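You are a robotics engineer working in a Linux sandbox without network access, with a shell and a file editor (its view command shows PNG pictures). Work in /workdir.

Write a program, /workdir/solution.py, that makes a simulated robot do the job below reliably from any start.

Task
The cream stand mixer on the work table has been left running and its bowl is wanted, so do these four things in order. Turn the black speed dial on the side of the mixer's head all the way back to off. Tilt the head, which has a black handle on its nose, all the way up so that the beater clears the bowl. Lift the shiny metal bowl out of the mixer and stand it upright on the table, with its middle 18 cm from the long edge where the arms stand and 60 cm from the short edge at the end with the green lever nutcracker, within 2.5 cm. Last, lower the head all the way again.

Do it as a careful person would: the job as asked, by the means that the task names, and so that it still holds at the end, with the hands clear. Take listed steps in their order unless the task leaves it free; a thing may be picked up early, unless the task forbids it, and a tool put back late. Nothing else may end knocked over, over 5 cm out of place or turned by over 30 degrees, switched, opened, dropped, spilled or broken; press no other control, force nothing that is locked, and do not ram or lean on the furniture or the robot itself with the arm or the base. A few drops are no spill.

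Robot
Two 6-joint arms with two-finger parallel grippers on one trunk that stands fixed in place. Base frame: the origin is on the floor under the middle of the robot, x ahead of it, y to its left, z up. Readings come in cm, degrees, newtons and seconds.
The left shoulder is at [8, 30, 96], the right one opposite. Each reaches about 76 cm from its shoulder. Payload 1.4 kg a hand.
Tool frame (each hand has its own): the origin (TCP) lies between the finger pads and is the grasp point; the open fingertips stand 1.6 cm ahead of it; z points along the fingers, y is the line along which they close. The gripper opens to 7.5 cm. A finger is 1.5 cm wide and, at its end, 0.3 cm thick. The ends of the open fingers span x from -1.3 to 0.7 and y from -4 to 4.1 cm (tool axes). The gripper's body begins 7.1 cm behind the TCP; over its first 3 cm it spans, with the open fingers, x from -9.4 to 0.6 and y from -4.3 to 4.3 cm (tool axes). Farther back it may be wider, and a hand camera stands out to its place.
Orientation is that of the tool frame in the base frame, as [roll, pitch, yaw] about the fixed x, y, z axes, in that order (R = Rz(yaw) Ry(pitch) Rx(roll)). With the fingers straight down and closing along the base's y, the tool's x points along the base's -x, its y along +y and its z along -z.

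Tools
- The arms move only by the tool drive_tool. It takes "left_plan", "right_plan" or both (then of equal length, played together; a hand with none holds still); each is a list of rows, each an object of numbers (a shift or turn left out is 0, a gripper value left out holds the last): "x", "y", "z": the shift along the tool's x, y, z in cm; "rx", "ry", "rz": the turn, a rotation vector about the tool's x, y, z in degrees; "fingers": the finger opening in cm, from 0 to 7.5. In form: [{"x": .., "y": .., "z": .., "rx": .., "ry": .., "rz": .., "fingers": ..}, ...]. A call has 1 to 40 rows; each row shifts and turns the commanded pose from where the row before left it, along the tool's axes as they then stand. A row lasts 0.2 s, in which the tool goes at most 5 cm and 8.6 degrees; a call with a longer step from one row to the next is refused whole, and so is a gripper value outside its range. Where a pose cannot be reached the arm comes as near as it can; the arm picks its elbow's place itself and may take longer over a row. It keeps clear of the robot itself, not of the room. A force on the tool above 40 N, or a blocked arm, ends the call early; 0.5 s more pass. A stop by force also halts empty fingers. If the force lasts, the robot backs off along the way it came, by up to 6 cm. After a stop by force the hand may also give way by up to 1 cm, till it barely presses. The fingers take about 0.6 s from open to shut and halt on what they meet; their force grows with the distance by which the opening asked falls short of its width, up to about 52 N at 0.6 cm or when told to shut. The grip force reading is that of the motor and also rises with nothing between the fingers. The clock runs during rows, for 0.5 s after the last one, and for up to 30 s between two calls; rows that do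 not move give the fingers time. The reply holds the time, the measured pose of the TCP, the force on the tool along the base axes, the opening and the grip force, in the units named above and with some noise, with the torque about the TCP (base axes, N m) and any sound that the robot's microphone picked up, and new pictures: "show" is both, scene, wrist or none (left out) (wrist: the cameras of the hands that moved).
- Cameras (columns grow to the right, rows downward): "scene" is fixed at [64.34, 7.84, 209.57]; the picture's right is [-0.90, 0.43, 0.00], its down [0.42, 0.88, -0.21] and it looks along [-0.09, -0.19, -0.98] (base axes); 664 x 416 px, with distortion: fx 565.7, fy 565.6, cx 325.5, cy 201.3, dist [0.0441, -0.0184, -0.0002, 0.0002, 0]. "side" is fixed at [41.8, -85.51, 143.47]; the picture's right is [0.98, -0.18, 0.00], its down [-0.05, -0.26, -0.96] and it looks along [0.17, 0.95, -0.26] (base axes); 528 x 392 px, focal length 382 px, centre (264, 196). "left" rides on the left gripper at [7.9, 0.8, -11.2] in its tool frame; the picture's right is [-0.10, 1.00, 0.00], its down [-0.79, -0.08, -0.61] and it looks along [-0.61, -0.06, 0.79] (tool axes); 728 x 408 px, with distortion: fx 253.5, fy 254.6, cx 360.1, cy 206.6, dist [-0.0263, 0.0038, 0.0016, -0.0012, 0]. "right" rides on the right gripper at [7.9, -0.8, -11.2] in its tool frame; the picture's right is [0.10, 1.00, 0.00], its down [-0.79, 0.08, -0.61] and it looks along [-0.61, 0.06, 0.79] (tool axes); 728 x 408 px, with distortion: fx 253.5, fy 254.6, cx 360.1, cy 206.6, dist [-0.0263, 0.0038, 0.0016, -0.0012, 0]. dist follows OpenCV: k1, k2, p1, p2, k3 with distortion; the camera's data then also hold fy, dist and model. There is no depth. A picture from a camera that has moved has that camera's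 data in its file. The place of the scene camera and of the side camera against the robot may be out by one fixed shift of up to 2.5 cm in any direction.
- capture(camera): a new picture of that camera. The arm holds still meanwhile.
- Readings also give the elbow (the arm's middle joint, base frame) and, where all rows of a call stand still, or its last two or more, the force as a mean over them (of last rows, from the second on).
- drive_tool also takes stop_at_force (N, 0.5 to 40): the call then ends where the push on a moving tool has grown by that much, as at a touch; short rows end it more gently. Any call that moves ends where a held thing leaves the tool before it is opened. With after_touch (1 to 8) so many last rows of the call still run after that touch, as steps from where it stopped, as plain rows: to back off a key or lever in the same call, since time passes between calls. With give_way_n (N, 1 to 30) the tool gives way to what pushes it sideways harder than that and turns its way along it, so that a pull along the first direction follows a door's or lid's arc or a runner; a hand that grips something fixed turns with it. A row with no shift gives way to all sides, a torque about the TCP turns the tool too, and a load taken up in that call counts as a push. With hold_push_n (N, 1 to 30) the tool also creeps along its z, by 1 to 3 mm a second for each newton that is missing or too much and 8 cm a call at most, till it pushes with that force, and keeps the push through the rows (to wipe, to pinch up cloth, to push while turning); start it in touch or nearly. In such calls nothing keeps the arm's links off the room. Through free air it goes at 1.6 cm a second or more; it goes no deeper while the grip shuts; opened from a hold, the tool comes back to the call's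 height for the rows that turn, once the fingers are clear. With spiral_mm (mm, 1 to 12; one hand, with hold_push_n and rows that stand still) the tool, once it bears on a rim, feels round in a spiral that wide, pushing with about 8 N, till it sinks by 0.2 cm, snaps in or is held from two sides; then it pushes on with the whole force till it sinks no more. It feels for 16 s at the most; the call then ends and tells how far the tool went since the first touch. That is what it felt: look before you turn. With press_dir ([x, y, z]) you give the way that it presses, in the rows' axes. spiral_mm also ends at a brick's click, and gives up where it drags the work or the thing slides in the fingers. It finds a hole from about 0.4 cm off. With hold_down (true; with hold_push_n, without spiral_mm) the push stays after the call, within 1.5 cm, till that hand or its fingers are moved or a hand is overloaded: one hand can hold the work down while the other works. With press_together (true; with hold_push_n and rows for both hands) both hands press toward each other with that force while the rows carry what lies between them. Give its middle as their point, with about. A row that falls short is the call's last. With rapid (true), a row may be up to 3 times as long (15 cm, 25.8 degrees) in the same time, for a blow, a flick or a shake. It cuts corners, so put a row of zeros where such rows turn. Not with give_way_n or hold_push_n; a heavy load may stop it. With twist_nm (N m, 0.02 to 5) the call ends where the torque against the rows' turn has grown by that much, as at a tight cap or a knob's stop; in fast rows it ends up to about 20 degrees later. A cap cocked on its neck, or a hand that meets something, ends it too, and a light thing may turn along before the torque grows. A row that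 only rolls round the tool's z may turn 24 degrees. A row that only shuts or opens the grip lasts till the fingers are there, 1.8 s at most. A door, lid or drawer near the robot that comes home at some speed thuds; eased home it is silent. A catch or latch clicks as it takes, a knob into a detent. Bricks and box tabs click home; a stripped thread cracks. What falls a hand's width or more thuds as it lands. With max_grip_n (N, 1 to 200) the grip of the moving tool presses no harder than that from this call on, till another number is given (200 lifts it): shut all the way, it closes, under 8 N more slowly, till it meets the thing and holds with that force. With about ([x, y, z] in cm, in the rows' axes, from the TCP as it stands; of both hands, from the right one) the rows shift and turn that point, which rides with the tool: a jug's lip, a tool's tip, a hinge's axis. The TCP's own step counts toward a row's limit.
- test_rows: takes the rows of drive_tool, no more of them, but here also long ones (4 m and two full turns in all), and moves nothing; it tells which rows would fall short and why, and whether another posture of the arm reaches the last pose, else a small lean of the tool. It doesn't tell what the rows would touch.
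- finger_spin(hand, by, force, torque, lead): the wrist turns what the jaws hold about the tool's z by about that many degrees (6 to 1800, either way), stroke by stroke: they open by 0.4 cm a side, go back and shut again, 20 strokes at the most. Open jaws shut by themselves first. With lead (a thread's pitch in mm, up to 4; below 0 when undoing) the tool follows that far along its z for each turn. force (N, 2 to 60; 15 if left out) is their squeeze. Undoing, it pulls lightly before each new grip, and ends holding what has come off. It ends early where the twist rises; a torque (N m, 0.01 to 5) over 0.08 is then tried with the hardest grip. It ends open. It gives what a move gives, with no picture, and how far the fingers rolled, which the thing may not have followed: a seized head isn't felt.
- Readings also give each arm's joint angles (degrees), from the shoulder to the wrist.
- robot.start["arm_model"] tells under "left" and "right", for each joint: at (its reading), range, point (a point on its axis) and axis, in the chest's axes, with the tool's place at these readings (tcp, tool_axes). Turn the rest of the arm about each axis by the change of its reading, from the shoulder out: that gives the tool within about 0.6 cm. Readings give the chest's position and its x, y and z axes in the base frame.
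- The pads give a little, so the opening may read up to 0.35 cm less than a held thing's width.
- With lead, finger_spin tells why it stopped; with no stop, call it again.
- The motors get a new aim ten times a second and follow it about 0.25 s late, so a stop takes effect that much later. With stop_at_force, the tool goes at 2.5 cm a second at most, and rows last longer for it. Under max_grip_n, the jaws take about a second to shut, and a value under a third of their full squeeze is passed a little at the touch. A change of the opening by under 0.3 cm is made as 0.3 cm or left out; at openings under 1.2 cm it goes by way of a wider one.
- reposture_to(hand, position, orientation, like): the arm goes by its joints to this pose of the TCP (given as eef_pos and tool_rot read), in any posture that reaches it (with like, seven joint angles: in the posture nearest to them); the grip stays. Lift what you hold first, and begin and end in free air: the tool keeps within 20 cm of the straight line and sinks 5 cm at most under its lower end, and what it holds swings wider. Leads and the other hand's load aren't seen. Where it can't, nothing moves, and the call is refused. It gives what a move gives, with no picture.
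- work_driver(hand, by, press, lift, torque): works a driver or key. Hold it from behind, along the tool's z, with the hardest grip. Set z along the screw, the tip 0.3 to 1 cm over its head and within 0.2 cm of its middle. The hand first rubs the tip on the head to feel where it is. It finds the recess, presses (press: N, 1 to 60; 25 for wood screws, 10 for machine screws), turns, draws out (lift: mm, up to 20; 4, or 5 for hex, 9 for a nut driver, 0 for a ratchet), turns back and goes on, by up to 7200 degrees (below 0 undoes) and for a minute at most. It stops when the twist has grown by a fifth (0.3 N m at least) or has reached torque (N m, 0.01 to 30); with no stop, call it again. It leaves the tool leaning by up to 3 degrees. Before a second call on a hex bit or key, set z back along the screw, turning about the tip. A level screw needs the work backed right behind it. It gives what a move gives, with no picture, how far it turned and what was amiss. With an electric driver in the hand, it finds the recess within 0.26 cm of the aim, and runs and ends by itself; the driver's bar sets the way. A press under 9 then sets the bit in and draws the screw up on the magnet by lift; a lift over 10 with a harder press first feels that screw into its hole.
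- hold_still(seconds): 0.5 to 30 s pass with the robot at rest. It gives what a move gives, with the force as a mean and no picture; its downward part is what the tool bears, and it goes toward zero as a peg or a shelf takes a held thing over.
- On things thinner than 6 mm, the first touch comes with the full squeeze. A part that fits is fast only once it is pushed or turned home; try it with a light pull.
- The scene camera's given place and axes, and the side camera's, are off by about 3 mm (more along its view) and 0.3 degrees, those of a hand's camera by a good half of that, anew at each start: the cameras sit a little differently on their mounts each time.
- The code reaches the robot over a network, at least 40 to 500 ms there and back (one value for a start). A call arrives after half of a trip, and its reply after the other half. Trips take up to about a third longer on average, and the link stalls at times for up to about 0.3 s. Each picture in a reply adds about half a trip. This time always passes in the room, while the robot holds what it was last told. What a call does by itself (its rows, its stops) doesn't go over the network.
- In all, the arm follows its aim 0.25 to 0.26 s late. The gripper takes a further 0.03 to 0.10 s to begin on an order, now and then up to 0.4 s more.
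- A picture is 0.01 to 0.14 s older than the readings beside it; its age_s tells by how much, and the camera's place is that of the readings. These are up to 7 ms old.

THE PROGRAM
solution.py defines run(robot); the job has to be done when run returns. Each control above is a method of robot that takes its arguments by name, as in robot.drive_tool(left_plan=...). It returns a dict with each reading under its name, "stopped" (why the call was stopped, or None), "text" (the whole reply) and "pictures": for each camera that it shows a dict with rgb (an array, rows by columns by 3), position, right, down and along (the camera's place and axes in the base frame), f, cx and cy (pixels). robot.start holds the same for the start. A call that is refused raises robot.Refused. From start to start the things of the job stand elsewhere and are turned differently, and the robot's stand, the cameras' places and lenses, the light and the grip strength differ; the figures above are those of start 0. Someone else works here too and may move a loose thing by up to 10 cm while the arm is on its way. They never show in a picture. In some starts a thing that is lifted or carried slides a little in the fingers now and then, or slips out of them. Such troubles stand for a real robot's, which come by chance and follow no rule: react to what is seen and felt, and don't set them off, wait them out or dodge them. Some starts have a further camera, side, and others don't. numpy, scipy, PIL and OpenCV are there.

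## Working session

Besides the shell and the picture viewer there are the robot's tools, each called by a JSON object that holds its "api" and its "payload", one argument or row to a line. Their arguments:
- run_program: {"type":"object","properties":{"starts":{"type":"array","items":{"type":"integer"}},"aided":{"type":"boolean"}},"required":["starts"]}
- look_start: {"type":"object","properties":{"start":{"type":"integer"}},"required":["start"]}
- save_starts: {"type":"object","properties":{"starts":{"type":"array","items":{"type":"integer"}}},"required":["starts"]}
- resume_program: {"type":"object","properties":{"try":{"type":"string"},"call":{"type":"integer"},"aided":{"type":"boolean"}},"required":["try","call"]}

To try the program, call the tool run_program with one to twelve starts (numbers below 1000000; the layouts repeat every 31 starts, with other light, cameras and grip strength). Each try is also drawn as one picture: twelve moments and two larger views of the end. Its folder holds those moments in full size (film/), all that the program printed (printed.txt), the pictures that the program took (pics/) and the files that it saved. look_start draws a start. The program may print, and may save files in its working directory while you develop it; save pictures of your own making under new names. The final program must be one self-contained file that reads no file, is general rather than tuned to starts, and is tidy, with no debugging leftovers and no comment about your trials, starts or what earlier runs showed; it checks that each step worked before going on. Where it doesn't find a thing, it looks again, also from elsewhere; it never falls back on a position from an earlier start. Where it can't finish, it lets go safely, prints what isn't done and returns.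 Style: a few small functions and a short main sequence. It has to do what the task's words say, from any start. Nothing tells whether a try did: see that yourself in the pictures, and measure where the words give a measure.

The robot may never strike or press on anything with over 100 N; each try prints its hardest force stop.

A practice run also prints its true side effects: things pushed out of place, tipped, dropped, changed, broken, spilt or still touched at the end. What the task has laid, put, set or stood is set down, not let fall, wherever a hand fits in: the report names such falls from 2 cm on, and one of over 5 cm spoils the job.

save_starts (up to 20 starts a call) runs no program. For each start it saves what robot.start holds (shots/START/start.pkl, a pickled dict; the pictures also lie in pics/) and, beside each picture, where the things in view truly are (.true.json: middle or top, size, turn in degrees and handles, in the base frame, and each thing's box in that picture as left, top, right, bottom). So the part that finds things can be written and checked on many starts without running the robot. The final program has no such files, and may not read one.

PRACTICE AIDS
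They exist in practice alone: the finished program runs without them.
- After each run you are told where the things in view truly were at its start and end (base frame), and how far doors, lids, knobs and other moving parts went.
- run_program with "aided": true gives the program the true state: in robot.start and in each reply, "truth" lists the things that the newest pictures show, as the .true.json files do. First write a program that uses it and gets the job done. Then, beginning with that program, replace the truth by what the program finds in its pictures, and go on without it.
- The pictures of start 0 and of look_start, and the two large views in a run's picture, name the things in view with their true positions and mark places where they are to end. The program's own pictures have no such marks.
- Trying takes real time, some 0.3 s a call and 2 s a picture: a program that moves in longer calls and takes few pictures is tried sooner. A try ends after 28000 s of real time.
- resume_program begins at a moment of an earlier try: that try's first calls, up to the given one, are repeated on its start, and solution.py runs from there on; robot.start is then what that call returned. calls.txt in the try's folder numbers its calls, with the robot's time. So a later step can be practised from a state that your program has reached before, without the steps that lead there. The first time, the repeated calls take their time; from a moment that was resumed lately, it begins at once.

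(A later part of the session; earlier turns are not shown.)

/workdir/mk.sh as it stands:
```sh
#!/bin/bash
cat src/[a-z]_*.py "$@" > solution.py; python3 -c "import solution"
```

{"api": "run_program", "payload": {
  "starts": [1000,1033,1066,1099,1132,1165,1198,1231,1264,1297,1330,1363]
}}

```text
start 1000: the program ran to its end; ended at 218 s after 131 calls; force stops 0; side effects: none; picture: runs/030_start1000/film.png
truly, at the start (base frame, cm): stand mixer speed dial middle [74.9, -34.6, 108.8], turned to 60.0 degrees (shut 0.0, open 120.0); stand mixer head middle [74.8, -24.1, 108.6], turned to -0.0 degrees (shut 0.0, open 50.0); mixer bowl middle [67.8, -19.7, 91.6], turned -135.0 degrees; work table top [95.0, -35.0, 80.0], turned -90.0 degrees; stand mixer beater middle [69.1, -18.5, 93.1], turned to 2952.6 degrees (shut 0.0, open 180.0); stand mixer middle [74.0, -23.4, 91.2], turned -135.0 degrees
truly, at the end (base frame, cm): stand mixer speed dial middle [74.9, -34.6, 108.8], turned to 0.0 degrees (shut 0.0, open 120.0); stand mixer head middle [74.8, -24.1, 108.6], turned to -0.0 degrees (shut 0.0, open 50.0); mixer bowl middle [68.9, 18.8, 87.5], turned -134.0 degrees; work table top [95.0, -35.0, 80.0], turned -90.0 degrees; stand mixer beater middle [69.0, -18.4, 93.1], turned to 16842.0 degrees (shut 0.0, open 180.0); stand mixer middle [74.0, -23.4, 91.2], turned -135.0 degrees
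truly, parts that move: stand mixer speed dial turns from 0 (shut) to 120 (open) degrees: 60 at the start, -0 to 61 on the way, 0 at the end; stand mixer head turns from 0 (shut) to 50 (open) degrees: -0 at the start, -0 to 50 on the way, -0 at the end; stand mixer beater turns from 0 (shut) to 180 (open) degrees: 2952.6 at the start, 2952.6 to 16842 on the way, 16842 at the end; typewriter Z key slides from 0 (shut) to 12 (open) mm: -0 at the start, -0 to -0 on the way, -0 at the end; typewriter X key slides from 0 (shut) to 12 (open) mm: -0 at the start, -0 to -0 on the way, -0 at the end; typewriter A key slides from 0 (shut) to 12 (open) mm: -0 at the start, -0 to -0 on the way, -0 at the end; typewriter C key slides from 0 (shut) to 12 (open) mm: -0 at the start, -0 to -0 on the way, -0 at the end; typewriter S key slides from 0 (shut) to 12 (open) mm: -0 at the start, -0 to -0 on the way, -0 at the end
Done: find the mixer and the bowl's place
Done: turn the dial to off
Done: tilt the head up
Done: stand the bowl on the table
Done: lower the head
Done: see that the bowl is still in its place

start 1033: the program ran to its end; ended at 268 s after 158 calls; force stops 0; side effects: none; picture: runs/030_start1033/film.png
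truly, at the start (base frame, cm): stand mixer speed dial middle [69.9, -34.1, 108.8], turned to 60.0 degrees (shut 0.0, open 120.0); stand mixer head middle [69.8, -23.6, 108.6], turned to -0.0 degrees (shut 0.0, open 50.0); mixer bowl middle [62.8, -19.2, 91.6], turned -135.0 degrees; work table top [90.0, -40.0, 80.0], turned -90.0 degrees; stand mixer beater middle [64.1, -18.0, 93.1], turned to 2952.6 degrees (shut 0.0, open 180.0); stand mixer middle [69.0, -22.9, 91.2], turned -135.0 degrees; daisy head middle [80.5, 16.6, 80.7], turned -50.0 degrees
truly, at the end (base frame, cm): stand mixer speed dial middle [69.9, -34.1, 108.8], turned to 0.0 degrees (shut 0.0, open 120.0); stand mixer head middle [69.8, -23.6, 108.6], turned to -0.0 degrees (shut 0.0, open 50.0); mixer bowl middle [64.6, 14.5, 87.5], turned -145.0 degrees; work table top [90.0, -40.0, 80.0], turned -90.0 degrees; stand mixer beater middle [64.1, -18.0, 93.1], turned to 16590.0 degrees (shut 0.0, open 180.0); stand mixer middle [69.0, -22.9, 91.2], turned -135.0 degrees
truly, parts that move: stand mixer speed dial turns from 0 (shut) to 120 (open) degrees: 60 at the start, -0 to 60 on the way, 0 at the end; stand mixer head turns from 0 (shut) to 50 (open) degrees: -0 at the start, -0 to 50 on the way, -0 at the end; stand mixer beater turns from 0 (shut) to 180 (open) degrees: 2952.6 at the start, 2952.6 to 16590 on the way, 16590 at the end; typewriter Z key slides from 0 (shut) to 12 (open) mm: -0 at the start, -0 to -0 on the way, -0 at the end; typewriter A key slides from 0 (shut) to 12 (open) mm: -0 at the start, -0 to -0 on the way, -0 at the end; typewriter X key slides from 0 (shut) to 12 (open) mm: -0 at the start, -0 to -0 on the way, -0 at the end; typewriter S key slides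 from 0 (shut) to 12 (open) mm: -0 at the start, -0 to -0 on the way, -0 at the end; typewriter Q key slides from 0 (shut) to 12 (open) mm: -0 at the start, -0 to -0 on the way, -0 at the end
Done: find the mixer and the bowl's place
Done: turn the dial to off
Done: tilt the head up
Done: stand the bowl on the table
Trouble: the right arm was stopped: stopped in row 4 (right hand): the held thing left the tool; the commanded pose is now the measured one
Done: lower the head
Done: see that the bowl is still in its place

start 1066: the program ran to its end; ended at 245 s after 127 calls; force stops 0; side effects: none; picture: runs/030_start1066/film.png
truly, at the start (base frame, cm): stand mixer speed dial middle [69.9, -35.1, 108.8], turned to 60.0 degrees (shut 0.0, open 120.0); stand mixer head middle [69.8, -24.6, 108.6], turned to -0.0 degrees (shut 0.0, open 50.0); mixer bowl middle [62.8, -20.2, 91.6], turned -135.0 degrees; work table top [90.0, -35.0, 80.0], turned -90.0 degrees; stand mixer beater middle [64.1, -19.0, 93.1], turned to 2952.6 degrees (shut 0.0, open 180.0); stand mixer middle [69.0, -23.9, 91.2], turned -135.0 degrees; daisy head middle [80.5, 15.6, 80.7], turned -50.0 degrees
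truly, at the end (base frame, cm): stand mixer speed dial middle [69.9, -35.1, 108.8], turned to 0.0 degrees (shut 0.0, open 120.0); stand mixer head middle [69.8, -24.6, 108.6], turned to -0.0 degrees (shut 0.0, open 50.0); mixer bowl middle [63.8, 20.3, 87.5], turned -152.0 degrees; work table top [90.0, -35.0, 80.0], turned -90.0 degrees; stand mixer beater middle [64.1, -18.9, 93.1], turned to 18282.0 degrees (shut 0.0, open 180.0); stand mixer middle [69.0, -23.9, 91.2], turned -135.0 degrees
truly, parts that move: stand mixer speed dial turns from 0 (shut) to 120 (open) degrees: 60 at the start, -0 to 60.1 on the way, 0 at the end; stand mixer head turns from 0 (shut) to 50 (open) degrees: -0 at the start, -0 to 50 on the way, -0 at the end; stand mixer beater turns from 0 (shut) to 180 (open) degrees: 2952.6 at the start, 2952.6 to 18282 on the way, 18282 at the end; typewriter Z key slides from 0 (shut) to 12 (open) mm: -0 at the start, -0 to -0 on the way, -0 at the end; typewriter X key slides from 0 (shut) to 12 (open) mm: -0 at the start, -0 to -0 on the way, -0 at the end; typewriter A key slides from 0 (shut) to 12 (open) mm: -0 at the start, -0 to -0 on the way, -0 at the end; typewriter C key slides from 0 (shut) to 12 (open) mm: -0 at the start, -0 to -0 on the way, -0 at the end; typewriter S key slides from 0 (shut) to 12 (open) mm: -0 at the start, -0 to -0 on the way, -0 at the end
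Done: find the mixer and the bowl's place
Done: turn the dial to off
Done: tilt the head up
Done: stand the bowl on the table
Done: lower the head
Done: see that the bowl is still in its place

start 1099: the program ran to its end; ended at 247 s after 122 calls; force stops 0; side effects: none; picture: runs/030_start1099/film.png
truly, at the start (base frame, cm): stand mixer speed dial middle [69.9, -22.5, 108.8], turned to 60.0 degrees (shut 0.0, open 120.0); stand mixer head middle [69.8, -12.0, 108.6], turned to -0.0 degrees (shut 0.0, open 50.0); mixer bowl middle [62.8, -7.6, 91.6], turned -135.0 degrees; work table top [90.0, -35.0, 80.0], turned -90.0 degrees; stand mixer beater middle [64.1, -6.4, 93.1], turned to 2952.6 degrees (shut 0.0, open 180.0); stand mixer middle [69.0, -11.3, 91.2], turned -135.0 degrees; daisy head middle [80.5, 28.2, 80.7], turned -50.0 degrees
truly, at the end (base frame, cm): stand mixer speed dial middle [69.9, -22.5, 108.8], turned to 0.0 degrees (shut 0.0, open 120.0); stand mixer head middle [69.8, -12.0, 108.6], turned to -0.0 degrees (shut 0.0, open 50.0); mixer bowl middle [64.1, 19.1, 87.5], turned -150.0 degrees; work table top [90.0, -35.0, 80.0], turned -90.0 degrees; stand mixer beater middle [64.1, -6.4, 93.1], turned to 18836.4 degrees (shut 0.0, open 180.0); stand mixer middle [69.0, -11.3, 91.2], turned -135.0 degrees
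truly, parts that move: stand mixer speed dial turns from 0 (shut) to 120 (open) degrees: 60 at the start, -0 to 60 on the way, 0 at the end; stand mixer head turns from 0 (shut) to 50 (open) degrees: -0 at the start, -0 to 50 on the way, -0 at the end; stand mixer beater turns from 0 (shut) to 180 (open) degrees: 2952.6 at the start, 2952.6 to 18836.4 on the way, 18836.4 at the end; typewriter Z key slides from 0 (shut) to 12 (open) mm: -0 at the start, -0 to -0 on the way, -0 at the end; typewriter A key slides from 0 (shut) to 12 (open) mm: -0 at the start, -0 to -0 on the way, -0 at the end; typewriter X key slides from 0 (shut) to 12 (open) mm: -0 at the start, -0 to -0 on the way, -0 at the end; typewriter Q key slides from 0 (shut) to 12 (open) mm: -0 at the start, -0 to -0 on the way, -0 at the end; typewriter 1 key slides from 0 (shut) to 12 (open) mm: -0 at the start, -0 to -0 on the way, -0 at the end
Done: find the mixer and the bowl's place
Done: turn the dial to off
Done: tilt the head up
Done: stand the bowl on the table
Done: lower the head
Done: see that the bowl is still in its place

start 1132: the program ran to its end; ended at 223 s after 118 calls; force stops 0; side effects: none; picture: runs/030_start1132/film.png
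truly, at the start (base frame, cm): stand mixer speed dial middle [69.9, -19.2, 108.8], turned to 60.0 degrees (shut 0.0, open 120.0); stand mixer head middle [69.8, -8.7, 108.6], turned to -0.0 degrees (shut 0.0, open 50.0); mixer bowl middle [62.8, -4.3, 91.6], turned -135.0 degrees; work table top [90.0, -35.0, 80.0], turned -90.0 degrees; stand mixer middle [69.0, -8.0, 91.2], turned -135.0 degrees; daisy head middle [80.5, 31.5, 80.7], turned -50.0 degrees; daisy head middle [82.0, 18.5, 80.7], turned 30.0 degrees
truly, at the end (base frame, cm): stand mixer speed dial middle [69.9, -19.2, 108.8], turned to 0.0 degrees (shut 0.0, open 120.0); stand mixer head middle [69.8, -8.7, 108.6], turned to -0.0 degrees (shut 0.0, open 50.0); mixer bowl middle [64.6, 19.2, 87.5], turned -150.0 degrees; work table top [90.0, -35.0, 80.0], turned -90.0 degrees; stand mixer beater middle [64.1, -3.1, 93.1], turned to 17353.2 degrees (shut 0.0, open 180.0); stand mixer middle [69.0, -8.0, 91.2], turned -135.0 degrees
truly, parts that move: stand mixer speed dial turns from 0 (shut) to 120 (open) degrees: 60 at the start, -0 to 60 on the way, 0 at the end; stand mixer head turns from 0 (shut) to 50 (open) degrees: -0 at the start, -0 to 50 on the way, -0 at the end; stand mixer beater turns from 0 (shut) to 180 (open) degrees: 6401.4 at the start, 6401.4 to 17353.2 on the way, 17353.2 at the end; typewriter Z key slides from 0 (shut) to 12 (open) mm: -0 at the start, -0 to -0 on the way, -0 at the end; typewriter A key slides from 0 (shut) to 12 (open) mm: -0 at the start, -0 to -0 on the way, -0 at the end; typewriter Q key slides from 0 (shut) to 12 (open) mm: -0 at the start, -0 to -0 on the way, -0 at the end; typewriter X key slides from 0 (shut) to 12 (open) mm: -0 at the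 start, -0 to -0 on the way, -0 at the end; typewriter S key slides from 0 (shut) to 12 (open) mm: -0 at the start, -0 to -0 on the way, -0 at the end
Done: find the mixer and the bowl's place
Done: turn the dial to off
Done: tilt the head up
Done: stand the bowl on the table
Done: lower the head
Done: see that the bowl is still in its place

start 1165: the program ran to its end; ended at 212 s after 130 calls; force stops 0; side effects: none; picture: runs/030_start1165/film.png
truly, at the start (base frame, cm): stand mixer speed dial middle [73.4, -31.2, 108.8], turned to 60.0 degrees (shut 0.0, open 120.0); stand mixer head middle [73.3, -20.7, 108.6], turned to -0.0 degrees (shut 0.0, open 50.0); mixer bowl middle [66.3, -16.3, 91.6], turned -135.0 degrees; work table top [90.0, -40.0, 80.0], turned -90.0 degrees; stand mixer beater middle [67.6, -15.1, 93.1], turned to 2952.6 degrees (shut 0.0, open 180.0); stand mixer middle [72.5, -20.0, 91.2], turned -135.0 degrees
truly, at the end (base frame, cm): stand mixer speed dial middle [73.4, -31.2, 108.8], turned to 0.0 degrees (shut 0.0, open 120.0); stand mixer head middle [73.3, -20.7, 108.6], turned to -0.0 degrees (shut 0.0, open 50.0); mixer bowl middle [64.3, 14.2, 87.5], turned -150.0 degrees; work table top [90.0, -40.0, 80.0], turned -90.0 degrees; stand mixer beater middle [67.5, -15.1, 93.1], turned to 16150.8 degrees (shut 0.0, open 180.0); stand mixer middle [72.5, -20.0, 91.2], turned -135.0 degrees
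truly, parts that move: stand mixer speed dial turns from 0 (shut) to 120 (open) degrees: 60 at the start, -0 to 60.3 on the way, 0 at the end; stand mixer head turns from 0 (shut) to 50 (open) degrees: -0 at the start, -0 to 50 on the way, -0 at the end; stand mixer beater turns from 0 (shut) to 180 (open) degrees: 2952.6 at the start, 2952.6 to 16150.8 on the way, 16150.8 at the end; typewriter Z key slides from 0 (shut) to 12 (open) mm: -0 at the start, -0 to -0 on the way, -0 at the end; typewriter A key slides from 0 (shut) to 12 (open) mm: -0 at the start, -0 to -0 on the way, -0 at the end; typewriter X key slides from 0 (shut) to 12 (open) mm: -0 at the start, -0 to -0 on the way, -0 at the end; typewriter Q key slides from 0 (shut) to 12 (open) mm: -0 at the start, -0 to -0 on the way, -0 at the end; typewriter S key slides from 0 (shut) to 12 (open) mm: -0 at the start, -0 to -0 on the way, -0 at the end
Done: find the mixer and the bowl's place
Done: turn the dial to off
Done: tilt the head up
Done: stand the bowl on the table
Done: lower the head
Done: see that the bowl is still in its place

start 1198: the program ran to its end; ended at 201 s after 115 calls; force stops 0; side effects: none; picture: runs/030_start1198/film.png
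truly, at the start (base frame, cm): stand mixer speed dial middle [69.9, -25.7, 108.8], turned to 60.0 degrees (shut 0.0, open 120.0); stand mixer head middle [69.8, -15.2, 108.6], turned to -0.0 degrees (shut 0.0, open 50.0); mixer bowl middle [62.8, -10.8, 91.6], turned -135.0 degrees; work table top [90.0, -40.0, 80.0], turned -90.0 degrees; stand mixer beater middle [64.1, -9.6, 93.1], turned to 2952.6 degrees (shut 0.0, open 180.0); stand mixer middle [69.0, -14.5, 91.2], turned -135.0 degrees; daisy head middle [80.5, 25.0, 80.7], turned -50.0 degrees
truly, at the end (base frame, cm): stand mixer speed dial middle [69.9, -25.7, 108.8], turned to 0.0 degrees (shut 0.0, open 120.0); stand mixer head middle [69.8, -15.2, 108.6], turned to -0.0 degrees (shut 0.0, open 50.0); mixer bowl middle [64.7, 14.9, 87.5], turned -149.0 degrees; work table top [90.0, -40.0, 80.0], turned -90.0 degrees; stand mixer beater middle [64.1, -9.5, 93.1], turned to 16424.4 degrees (shut 0.0, open 180.0); stand mixer middle [69.0, -14.5, 91.2], turned -135.0 degrees
truly, parts that move: stand mixer speed dial turns from 0 (shut) to 120 (open) degrees: 60 at the start, -0 to 60 on the way, 0 at the end; stand mixer head turns from 0 (shut) to 50 (open) degrees: -0 at the start, -0 to 50 on the way, -0 at the end; stand mixer beater turns from 0 (shut) to 180 (open) degrees: 2952.6 at the start, 2952.6 to 16424.4 on the way, 16424.4 at the end; typewriter Z key slides from 0 (shut) to 12 (open) mm: -0 at the start, -0 to -0 on the way, -0 at the end; typewriter A key slides from 0 (shut) to 12 (open) mm: -0 at the start, -0 to -0 on the way, -0 at the end; typewriter Q key slides from 0 (shut) to 12 (open) mm: -0 at the start, -0 to -0 on the way, -0 at the end; typewriter X key slides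 from 0 (shut) to 12 (open) mm: -0 at the start, -0 to -0 on the way, -0 at the end; typewriter 1 key slides from 0 (shut) to 12 (open) mm: -0 at the start, -0 to -0 on the way, -0 at the end
Done: find the mixer and the bowl's place
Done: turn the dial to off
Done: tilt the head up
Done: stand the bowl on the table
Done: lower the head
Done: see that the bowl is still in its place

start 1231: the program ran to its end; ended at 216 s after 124 calls; force stops 0; side effects: none; picture: runs/030_start1231/film.png
truly, at the start (base frame, cm): stand mixer speed dial middle [69.9, -27.6, 108.8], turned to 60.0 degrees (shut 0.0, open 120.0); stand mixer head middle [69.8, -17.1, 108.6], turned to -0.0 degrees (shut 0.0, open 50.0); mixer bowl middle [62.8, -12.7, 91.6], turned -135.0 degrees; work table top [90.0, -30.0, 80.0], turned -90.0 degrees; stand mixer beater middle [64.1, -11.5, 93.1], turned to 2952.6 degrees (shut 0.0, open 180.0); stand mixer middle [69.0, -16.4, 91.2], turned -135.0 degrees; daisy head middle [80.5, 23.1, 80.7], turned -50.0 degrees; daisy head middle [84.0, 29.6, 80.7], turned -90.0 degrees
truly, at the end (base frame, cm): stand mixer speed dial middle [69.9, -27.6, 108.8], turned to 0.0 degrees (shut 0.0, open 120.0); stand mixer head middle [69.8, -17.1, 108.6], turned to -0.0 degrees (shut 0.0, open 50.0); mixer bowl middle [64.0, 24.9, 87.5], turned -152.0 degrees; work table top [90.0, -30.0, 80.0], turned -90.0 degrees; stand mixer beater middle [64.1, -11.5, 93.1], turned to 16582.8 degrees (shut 0.0, open 180.0); stand mixer middle [69.0, -16.4, 91.2], turned -135.0 degrees
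truly, parts that move: stand mixer speed dial turns from 0 (shut) to 120 (open) degrees: 60 at the start, -0 to 60 on the way, 0 at the end; stand mixer head turns from 0 (shut) to 50 (open) degrees: -0 at the start, -0 to 50 on the way, -0 at the end; stand mixer beater turns from 0 (shut) to 180 (open) degrees: 2952.6 at the start, 2952.6 to 16582.8 on the way, 16582.8 at the end; typewriter Z key slides from 0 (shut) to 12 (open) mm: -0 at the start, -0 to -0 on the way, -0 at the end; typewriter X key slides from 0 (shut) to 12 (open) mm: -0 at the start, -0 to -0 on the way, -0 at the end; typewriter A key slides from 0 (shut) to 12 (open) mm: -0 at the start, -0 to -0 on the way, -0 at the end; typewriter S key slides from 0 (shut) to 12 (open) mm: -0 at the start, -0 to -0 on the way, -0 at the end; typewriter C key slides from 0 (shut) to 12 (open) mm: -0 at the start, -0 to -0 on the way, -0 at the end
Done: find the mixer and the bowl's place
Done: turn the dial to off
Done: tilt the head up
Done: stand the bowl on the table
Done: lower the head
Done: see that the bowl is still in its place

start 1264: the program ran to its end; ended at 218 s after 126 calls; force stops 0; side effects: none; picture: runs/030_start1264/film.png
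truly, at the start (base frame, cm): stand mixer speed dial middle [69.9, -29.3, 108.8], turned to 60.0 degrees (shut 0.0, open 120.0); stand mixer head middle [69.8, -18.8, 108.6], turned to -0.0 degrees (shut 0.0, open 50.0); mixer bowl middle [62.8, -14.4, 91.6], turned -135.0 degrees; stand mixer beater middle [64.1, -13.2, 93.1], turned to 2952.6 degrees (shut 0.0, open 180.0); stand mixer middle [69.0, -18.1, 91.2], turned -135.0 degrees; daisy head middle [80.5, 21.4, 80.7], turned -50.0 degrees; daisy head middle [84.0, 27.9, 80.7], turned -90.0 degrees
truly, at the end (base frame, cm): stand mixer speed dial middle [69.9, -29.3, 108.8], turned to 0.0 degrees (shut 0.0, open 120.0); stand mixer head middle [69.8, -18.8, 108.6], turned to -0.0 degrees (shut 0.0, open 50.0); mixer bowl middle [63.9, 20.0, 87.5], turned -151.0 degrees; stand mixer beater middle [64.1, -13.1, 93.1], turned to 16748.4 degrees (shut 0.0, open 180.0); stand mixer middle [69.0, -18.1, 91.2], turned -135.0 degrees
truly, parts that move: stand mixer speed dial turns from 0 (shut) to 120 (open) degrees: 60 at the start, -0 to 60.3 on the way, 0 at the end; stand mixer head turns from 0 (shut) to 50 (open) degrees: -0 at the start, -0 to 50 on the way, -0 at the end; stand mixer beater turns from 0 (shut) to 180 (open) degrees: 2952.6 at the start, 2952.6 to 16748.4 on the way, 16748.4 at the end; typewriter Z key slides from 0 (shut) to 12 (open) mm: -0 at the start, -0 to -0 on the way, -0 at the end; typewriter A key slides from 0 (shut) to 12 (open) mm: -0 at the start, -0 to -0 on the way, -0 at the end; typewriter X key slides from 0 (shut) to 12 (open) mm: -0 at the start, -0 to -0 on the way, -0 at the end; typewriter Q key slides from 0 (shut) to 12 (open) mm: -0 at the start, -0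 to -0 on the way, -0 at the end; typewriter S key slides from 0 (shut) to 12 (open) mm: -0 at the start, -0 to -0 on the way, -0 at the end
Done: find the mixer and the bowl's place
Done: turn the dial to off
Done: tilt the head up
Done: stand the bowl on the table
Done: lower the head
Done: see that the bowl is still in its place

start 1297: the program ran to its end; ended at 233 s after 122 calls; force stops 0; side effects: none; picture: runs/030_start1297/film.png
truly, at the start (base frame, cm): stand mixer speed dial middle [69.9, -27.4, 108.8], turned to 60.0 degrees (shut 0.0, open 120.0); stand mixer head middle [69.8, -16.9, 108.6], turned to -0.0 degrees (shut 0.0, open 50.0); mixer bowl middle [62.8, -12.5, 91.6], turned -135.0 degrees; stand mixer beater middle [64.1, -11.3, 93.1], turned to 2952.6 degrees (shut 0.0, open 180.0); stand mixer middle [69.0, -16.2, 91.2], turned -135.0 degrees; daisy head middle [80.5, 23.3, 80.7], turned -50.0 degrees; daisy head middle [84.0, 29.8, 80.7], turned -90.0 degrees
truly, at the end (base frame, cm): stand mixer speed dial middle [69.9, -27.4, 108.8], turned to 0.0 degrees (shut 0.0, open 120.0); stand mixer head middle [69.8, -16.9, 108.6], turned to -0.0 degrees (shut 0.0, open 50.0); mixer bowl middle [64.2, 14.4, 87.5], turned -150.0 degrees; stand mixer beater middle [64.1, -11.3, 93.1], turned to 17785.2 degrees (shut 0.0, open 180.0); stand mixer middle [69.0, -16.2, 91.2], turned -135.0 degrees
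truly, parts that move: stand mixer speed dial turns from 0 (shut) to 120 (open) degrees: 60 at the start, -0 to 60.1 on the way, 0 at the end; stand mixer head turns from 0 (shut) to 50 (open) degrees: -0 at the start, -0 to 50 on the way, -0 at the end; stand mixer beater turns from 0 (shut) to 180 (open) degrees: 2952.6 at the start, 2952.6 to 17785.2 on the way, 17785.2 at the end; typewriter Z key slides from 0 (shut) to 12 (open) mm: -0 at the start, -0 to -0 on the way, -0 at the end; typewriter A key slides from 0 (shut) to 12 (open) mm: -0 at the start, -0 to -0 on the way, -0 at the end; typewriter X key slides from 0 (shut) to 12 (open) mm: -0 at the start, -0 to -0 on the way, -0 at the end; typewriter Q key slides from 0 (shut) to 12 (open) mm: -0 at the start, -0 to -0 on the way, -0 at the end; typewriter S key slides from 0 (shut) to 12 (open) mm: -0 at the start, -0 to -0 on the way, -0 at the end
Done: find the mixer and the bowl's place
Done: turn the dial to off
Done: tilt the head up
Done: stand the bowl on the table
Done: lower the head
Done: see that the bowl is still in its place

start 1330: the program ran to its end; ended at 367 s after 170 calls; force stops 2, the hardest at 41 N; side effects: mixer bowl tipped; picture: runs/030_start1330/film.png
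truly, at the start (base frame, cm): stand mixer speed dial middle [69.9, -19.6, 108.8], turned to 60.0 degrees (shut 0.0, open 120.0); stand mixer head middle [69.8, -9.1, 108.6], turned to -0.0 degrees (shut 0.0, open 50.0); mixer bowl middle [62.8, -4.7, 91.6], turned -135.0 degrees; stand mixer beater middle [64.1, -3.5, 93.1], turned to 2952.6 degrees (shut 0.0, open 180.0); stand mixer middle [69.0, -8.4, 91.2], turned -135.0 degrees; daisy head middle [80.5, 31.1, 80.7], turned -50.0 degrees; daisy head middle [82.0, 18.1, 80.7], turned 30.0 degrees
truly, at the end (base frame, cm): stand mixer speed dial middle [71.7, -21.6, 110.6], turned to 0.0 degrees (shut 0.0, open 120.0); stand mixer head middle [75.1, -13.4, 116.2], turned to 50.0 degrees (shut 0.0, open 50.0); mixer bowl middle [51.5, 9.3, 87.5], turned -112.0 degrees; stand mixer beater middle [65.7, 0.8, 112.4], turned to 19780.4 degrees (shut 0.0, open 180.0); stand mixer middle [69.8, -5.4, 91.2], turned -147.0 degrees
truly, parts that move: stand mixer speed dial turns from 0 (shut) to 120 (open) degrees: 60 at the start, -0 to 60 on the way, 0 at the end; stand mixer head turns from 0 (shut) to 50 (open) degrees: -0 at the start, -0 to 50 on the way, 50 at the end; stand mixer beater turns from 0 (shut) to 180 (open) degrees: 2952.6 at the start, 2952.6 to 19815.3 on the way, 19780.4 at the end; typewriter Z key slides from 0 (shut) to 12 (open) mm: -0 at the start, -0 to -0 on the way, -0 at the end; flower press crank turns from 0 (shut) to 1800 (open) degrees: 0 at the start, 0 to 0 on the way, 0 at the end; flower press platen slides from 0 (shut) to 86 (open) mm: 0 at the start, 0 to 0 on the way, 0 at the end; balance goods pan slides from -12 (shut) to 12 (open) mm: 0 at the start, 0 to 0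 on the way, 0 at the end
Done: find the mixer and the bowl's place
Done: turn the dial to off
Done: tilt the head up
Trouble: the right arm was stopped: stopped in row 4 (right hand): the held thing left the tool; the commanded pose is now the measured one
Trouble: the left hand's camera does not see the mixer
Trouble: the bowl is not seen standing upright
Trouble: the bowl is not seen standing upright
Trouble: the bowl has been moved
Trouble: the right arm was stopped: stopped in row 11 (right hand): the force on the tool passed its limit at 41 N (the readings are from after the stop); the commanded pose is now the measured one
Trouble: the right arm was stopped: stopped in row 1 (right hand): the arm was blocked (forearm on something outside); the commanded pose is now the measured one
Trouble: the right arm was stopped: stopped in row 1 (right hand): the force on the tool passed its limit at 40 N (the readings are from after the stop); the commanded pose is now the measured one
Trouble: the right arm was stopped: stopped in row 4 (right hand): the arm was blocked (forearm on something outside); the commanded pose is now the measured one
Not done: stand the bowl on the table; lower the head; see that the bowl is still in its place

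start 1363: the program ran to its end; ended at 205 s after 122 calls; force stops 0; side effects: none; picture: runs/030_start1363/film.png
truly, at the start (base frame, cm): stand mixer speed dial middle [69.9, -18.0, 108.8], turned to 60.0 degrees (shut 0.0, open 120.0); stand mixer head middle [69.8, -7.5, 108.6], turned to -0.0 degrees (shut 0.0, open 50.0); mixer bowl middle [62.8, -3.1, 91.6], turned -135.0 degrees; work table top [90.0, -35.0, 80.0], turned -90.0 degrees; stand mixer beater middle [64.1, -1.9, 93.1], turned to 2952.6 degrees (shut 0.0, open 180.0); stand mixer middle [69.0, -6.8, 91.2], turned -135.0 degrees; daisy head middle [80.5, 32.7, 80.7], turned -50.0 degrees; daisy head middle [82.0, 19.7, 80.7], turned 30.0 degrees
truly, at the end (base frame, cm): stand mixer speed dial middle [69.9, -18.0, 108.8], turned to 0.0 degrees (shut 0.0, open 120.0); stand mixer head middle [69.8, -7.5, 108.6], turned to -0.0 degrees (shut 0.0, open 50.0); mixer bowl middle [63.7, 19.6, 87.5], turned -150.0 degrees; work table top [90.0, -35.0, 80.0], turned -90.0 degrees; stand mixer beater middle [64.1, -1.8, 93.1], turned to 16071.6 degrees (shut 0.0, open 180.0); stand mixer middle [69.0, -6.8, 91.2], turned -135.0 degrees
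truly, parts that move: stand mixer speed dial turns from 0 (shut) to 120 (open) degrees: 60 at the start, -0 to 60 on the way, 0 at the end; stand mixer head turns from 0 (shut) to 50 (open) degrees: -0 at the start, -0 to 50 on the way, -0 at the end; stand mixer beater turns from 0 (shut) to 180 (open) degrees: 2952.6 at the start, 2952.6 to 16071.6 on the way, 16071.6 at the end; typewriter Z key slides from 0 (shut) to 12 (open) mm: -0 at the start, -0 to -0 on the way, -0 at the end; typewriter A key slides from 0 (shut) to 12 (open) mm: -0 at the start, -0 to -0 on the way, -0 at the end; typewriter Q key slides from 0 (shut) to 12 (open) mm: -0 at the start, -0 to -0 on the way, -0 at the end; typewriter X key slides from 0 (shut) to 12 (open) mm: -0 at the start, -0 to -0 on the way, -0 at the end; typewriter S key slides from 0 (shut) to 12 (open) mm: -0 at the start, -0 to -0 on the way, -0 at the end
Done: find the mixer and the bowl's place
Done: turn the dial to off
Done: tilt the head up
Done: stand the bowl on the table
Done: lower the head
Done: see that the bowl is still in its place
```

View /workdir/runs/030_start1330/film.png

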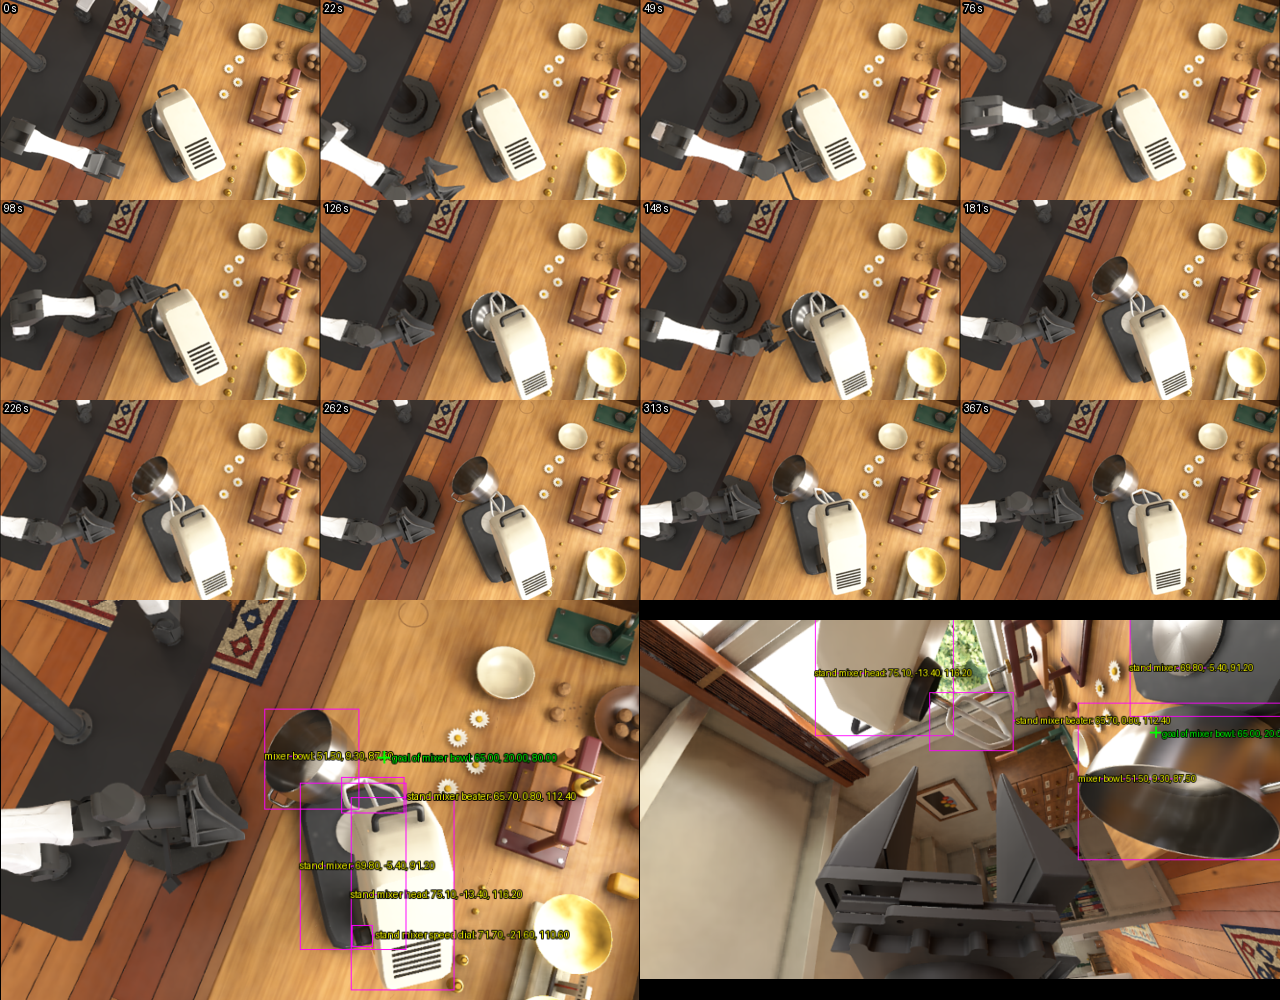

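```bash
cd /workdir; ls runs/030_start1330 runs/030_start1330/pics | tr '\n' ' '; sed -n 62,110p runs/030_start1330/calls.txt | cut -c1-110; cat res.py
```

```text
runs/030_start1330: calls.txt film film.png pics printed.txt solution.py  runs/030_start1330/pics: 000_left.json 000_left.png 000_right.json 000_right.png 000_scene.json 000_scene.png 000_side.json 000_side.png 003_scene.json 003_scene.png 007_left.json 007_left.png 008_scene.json 008_scene.png 011_right.json 011_right.png 013_right.json 013_right.png 017_right.json 017_right.png 020_right.json 020_right.png 022_right.json 022_right.png 033_right.json 033_right.png 034_scene.json 034_scene.png 035_left.json 035_left.png 038_right.json 038_right.png 041_right.json 041_right.png 044_right.json 044_right.png 047_right.json 047_right.png 073_left.json 073_left.png 076_scene.json 076_scene.png 077_left.json 077_left.png 080_left.json 080_left.png 083_right.json 083_right.png 086_right.json 086_right.png 088_right.json 088_right.png 107_scene.json 107_scene.png 108_left.json 108_left.png 109_left.json 109_left.png 110_left.json 110_left.png 111_left.json 111_left.png 115_left.json 115_left.png 117_scene.json 117_scene.png 118_left.json 118_left.png 119_left.json 119_left.png 120_left.json 120_left.png 121_left.json 121_left.png 125_left.json 125_left.png 126_left.json 126_left.png 127_left.json 127_left.png 128_left.json 128_left.png 129_left.json 129_left.png 132_scene.json 132_scene.png 133_left.json 133_left.png 134_left.json 134_left.png 135_left.json 135_left.png 136_left.json 136_left.png 140_left.json 140_left.png 141_left.json 141_left.png 142_left.json 142_left.png 143_left.json 143_left.png 144_left.json 144_left.png 147_scene.json 147_scene.png 148_left.json 148_left.png 149_left.json 149_left.png 150_left.json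 150_left.png 151_left.json 151_left.png 155_left.json 155_left.png 156_left.json 156_left.png 157_left.json 157_left.png 158_left.json 158_left.png 161_left.json 161_left.png 165_scene.json 165_scene.png 166_left.json 166_left.png 171_scene.json 171_scene.png 172_left.json 172_left.png 173_left.json 173_left.png 175_left.json 175_left.png 181_scene.json 181_scene.png 182_left.json 182_left.png 184_left.json 184_left.png 187_right.json 187_right.png 193_right.json 193_right.png 62 137.2 s capture
63 141.9 s drive_tool
64 143.3 s drive_tool
65 143.8 s capture
66 147.7 s drive_tool
67 148.2 s capture
68 151.3 s drive_tool
69 151.8 s capture
70 154.6 s drive_tool
71 155.9 s drive_tool
72 157.1 s drive_tool
73 158.9 s drive_tool
74 161.8 s drive_tool
75 163.8 s drive_tool
76 165.8 s drive_tool
77 167.7 s drive_tool
78 169.9 s drive_tool
79 171.1 s drive_tool
80 172.9 s drive_tool
81 175.0 s drive_tool
82 176.7 s drive_tool
83 179.4 s drive_tool
84 180.6 s drive_tool
85 181.1 s capture
86 184.3 s capture
87 187.0 s capture
88 189.1 s capture
89 191.7 s capture
90 194.9 s drive_tool
91 196.6 s drive_tool
92 197.1 s capture
93 201.1 s drive_tool
94 201.6 s capture
95 204.9 s capture
96 206.5 s capture
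97 208.5 s capture
98 210.2 s capture
99 213.5 s drive_tool
100 215.6 s drive_tool
101 216.1 s capture
102 219.9 s capture
103 222.0 s capture
104 223.9 s capture
105 226.4 s capture
106 229.6 s drive_tool
107 230.1 s capture
108 233.6 s capture
109 235.9 s capture
110 238.4 s capture
# usage: res.py run call body.py : builds a practice solution that restores the job state at a call and runs body(job)
import sys,pickle,subprocess,base64
d,call,body=sys.argv[1],int(sys.argv[2]),sys.argv[3]
f=open(f'runs/{d}/state.pk','rb');S=None
while 1:
    try:s=pickle.load(f)
    except EOFError:break
    if s[0]<=call:S=s
S=(S[0],S[1],[(*a[:4],{k:v for k,v in a[4].items() if k not in('truth','text')}) for a in S[2]])
st=pickle.load(open(f"runs/{sys.argv[4] if len(sys.argv)>4 else d}/log.pk","rb"))[3]
blob=base64.b64encode(pickle.dumps((S,{k:st[k] for k in('arm_model','chest position')},st.get('truth',[])))).decode()
open('tmp/res_tail.py','w').write(f'''
import base64
_ST,_EX,_TR=pickle.loads(base64.b64decode("{blob}"))
def _run(robot):
    robot.start={{**robot.start,**_EX}};_tr(dict(truth=_TR));robot.n={call};robot.last={{**_ST[2][0][4],**robot.start}}
    job=Job(robot);vars(job).update(_ST[1])
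    for h,a in zip((job.right,job.left),_ST[2]): h.command,h.offset,h.skew,h.close,h.reply=a
    body(job)
'''+open(body).read())
subprocess.run(['./mk.sh','src/dbg.py','tmp/res_tail.py'])
```

```bash
cd /workdir && ./mk.sh src/dbg.py
```

```text
(no output)
```

{"api": "run_program", "payload": {
  "starts": [1330,1033],
  "aided": true
}}

```text
start 1330: the program ran to its end; ended at 246 s after 121 calls; force stops 0; side effects: none; picture: runs/031_start1330/film.png
truly, at the start (base frame, cm): stand mixer speed dial middle [69.9, -19.6, 108.8], turned to 60.0 degrees (shut 0.0, open 120.0); stand mixer head middle [69.8, -9.1, 108.6], turned to -0.0 degrees (shut 0.0, open 50.0); mixer bowl middle [62.8, -4.7, 91.6], turned -135.0 degrees; stand mixer beater middle [64.1, -3.5, 93.1], turned to 2952.6 degrees (shut 0.0, open 180.0); stand mixer middle [69.0, -8.4, 91.2], turned -135.0 degrees; daisy head middle [80.5, 31.1, 80.7], turned -50.0 degrees; daisy head middle [82.0, 18.1, 80.7], turned 30.0 degrees
truly, at the end (base frame, cm): stand mixer speed dial middle [69.9, -19.6, 108.8], turned to 0.0 degrees (shut 0.0, open 120.0); stand mixer head middle [69.8, -9.1, 108.6], turned to -0.0 degrees (shut 0.0, open 50.0); mixer bowl middle [64.4, 19.5, 87.5], turned -150.0 degrees; stand mixer beater middle [64.1, -3.4, 93.1], turned to 18570.0 degrees (shut 0.0, open 180.0); stand mixer middle [69.0, -8.4, 91.2], turned -135.0 degrees
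truly, parts that move: stand mixer speed dial turns from 0 (shut) to 120 (open) degrees: 60 at the start, -0 to 60.1 on the way, 0 at the end; stand mixer head turns from 0 (shut) to 50 (open) degrees: -0 at the start, -0 to 50 on the way, -0 at the end; stand mixer beater turns from 0 (shut) to 180 (open) degrees: 2952.6 at the start, 2952.6 to 18570 on the way, 18570 at the end; typewriter Z key slides from 0 (shut) to 12 (open) mm: -0 at the start, -0 to -0 on the way, -0 at the end

start 1033: the program ran to its end; ended at 483 s after 294 calls; force stops 0; side effects: none; picture: runs/031_start1033/film.png
truly, at the start (base frame, cm): stand mixer speed dial middle [69.9, -34.1, 108.8], turned to 60.0 degrees (shut 0.0, open 120.0); stand mixer head middle [69.8, -23.6, 108.6], turned to -0.0 degrees (shut 0.0, open 50.0); mixer bowl middle [62.8, -19.2, 91.6], turned -135.0 degrees; work table top [90.0, -40.0, 80.0], turned -90.0 degrees; stand mixer beater middle [64.1, -18.0, 93.1], turned to 2952.6 degrees (shut 0.0, open 180.0); stand mixer middle [69.0, -22.9, 91.2], turned -135.0 degrees; daisy head middle [80.5, 16.6, 80.7], turned -50.0 degrees
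truly, at the end (base frame, cm): stand mixer speed dial middle [74.2, -38.3, 110.6], turned to 0.0 degrees (shut 0.0, open 120.0); stand mixer head middle [75.8, -29.7, 116.2], turned to 49.9 degrees (shut 0.0, open 50.0); mixer bowl middle [51.4, -0.1, 87.5], turned -67.0 degrees; stand mixer beater middle [63.8, -17.7, 112.4], turned to 15445.3 degrees (shut 0.0, open 180.0); stand mixer middle [69.0, -22.9, 91.2], turned -135.0 degrees
truly, parts that move: stand mixer speed dial turns from 0 (shut) to 120 (open) degrees: 60 at the start, -0 to 60.2 on the way, 0 at the end; stand mixer head turns from 0 (shut) to 50 (open) degrees: -0 at the start, -0 to 50 on the way, 49.9 at the end; stand mixer beater turns from 0 (shut) to 180 (open) degrees: 2952.6 at the start, 2952.6 to 15445.3 on the way, 15445.3 at the end; typewriter Z key slides from 0 (shut) to 12 (open) mm: -0 at the start, -0 to -0 on the way, -0 at the end; typewriter A key slides from 0 (shut) to 12 (open) mm: -0 at the start, -0 to -0 on the way, -0 at the end; typewriter X key slides from 0 (shut) to 12 (open) mm: -0 at the start, -0 to -0 on the way, -0 at the end; typewriter S key slides from 0 (shut) to 12 (open) mm: -0 at the start, -0 to -0 on the way, -0 at the end; typewriter Q key slides from 0 (shut) to 12 (open) mm: -0 at the start, -0 to -0 on the way, -0 at the end
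```

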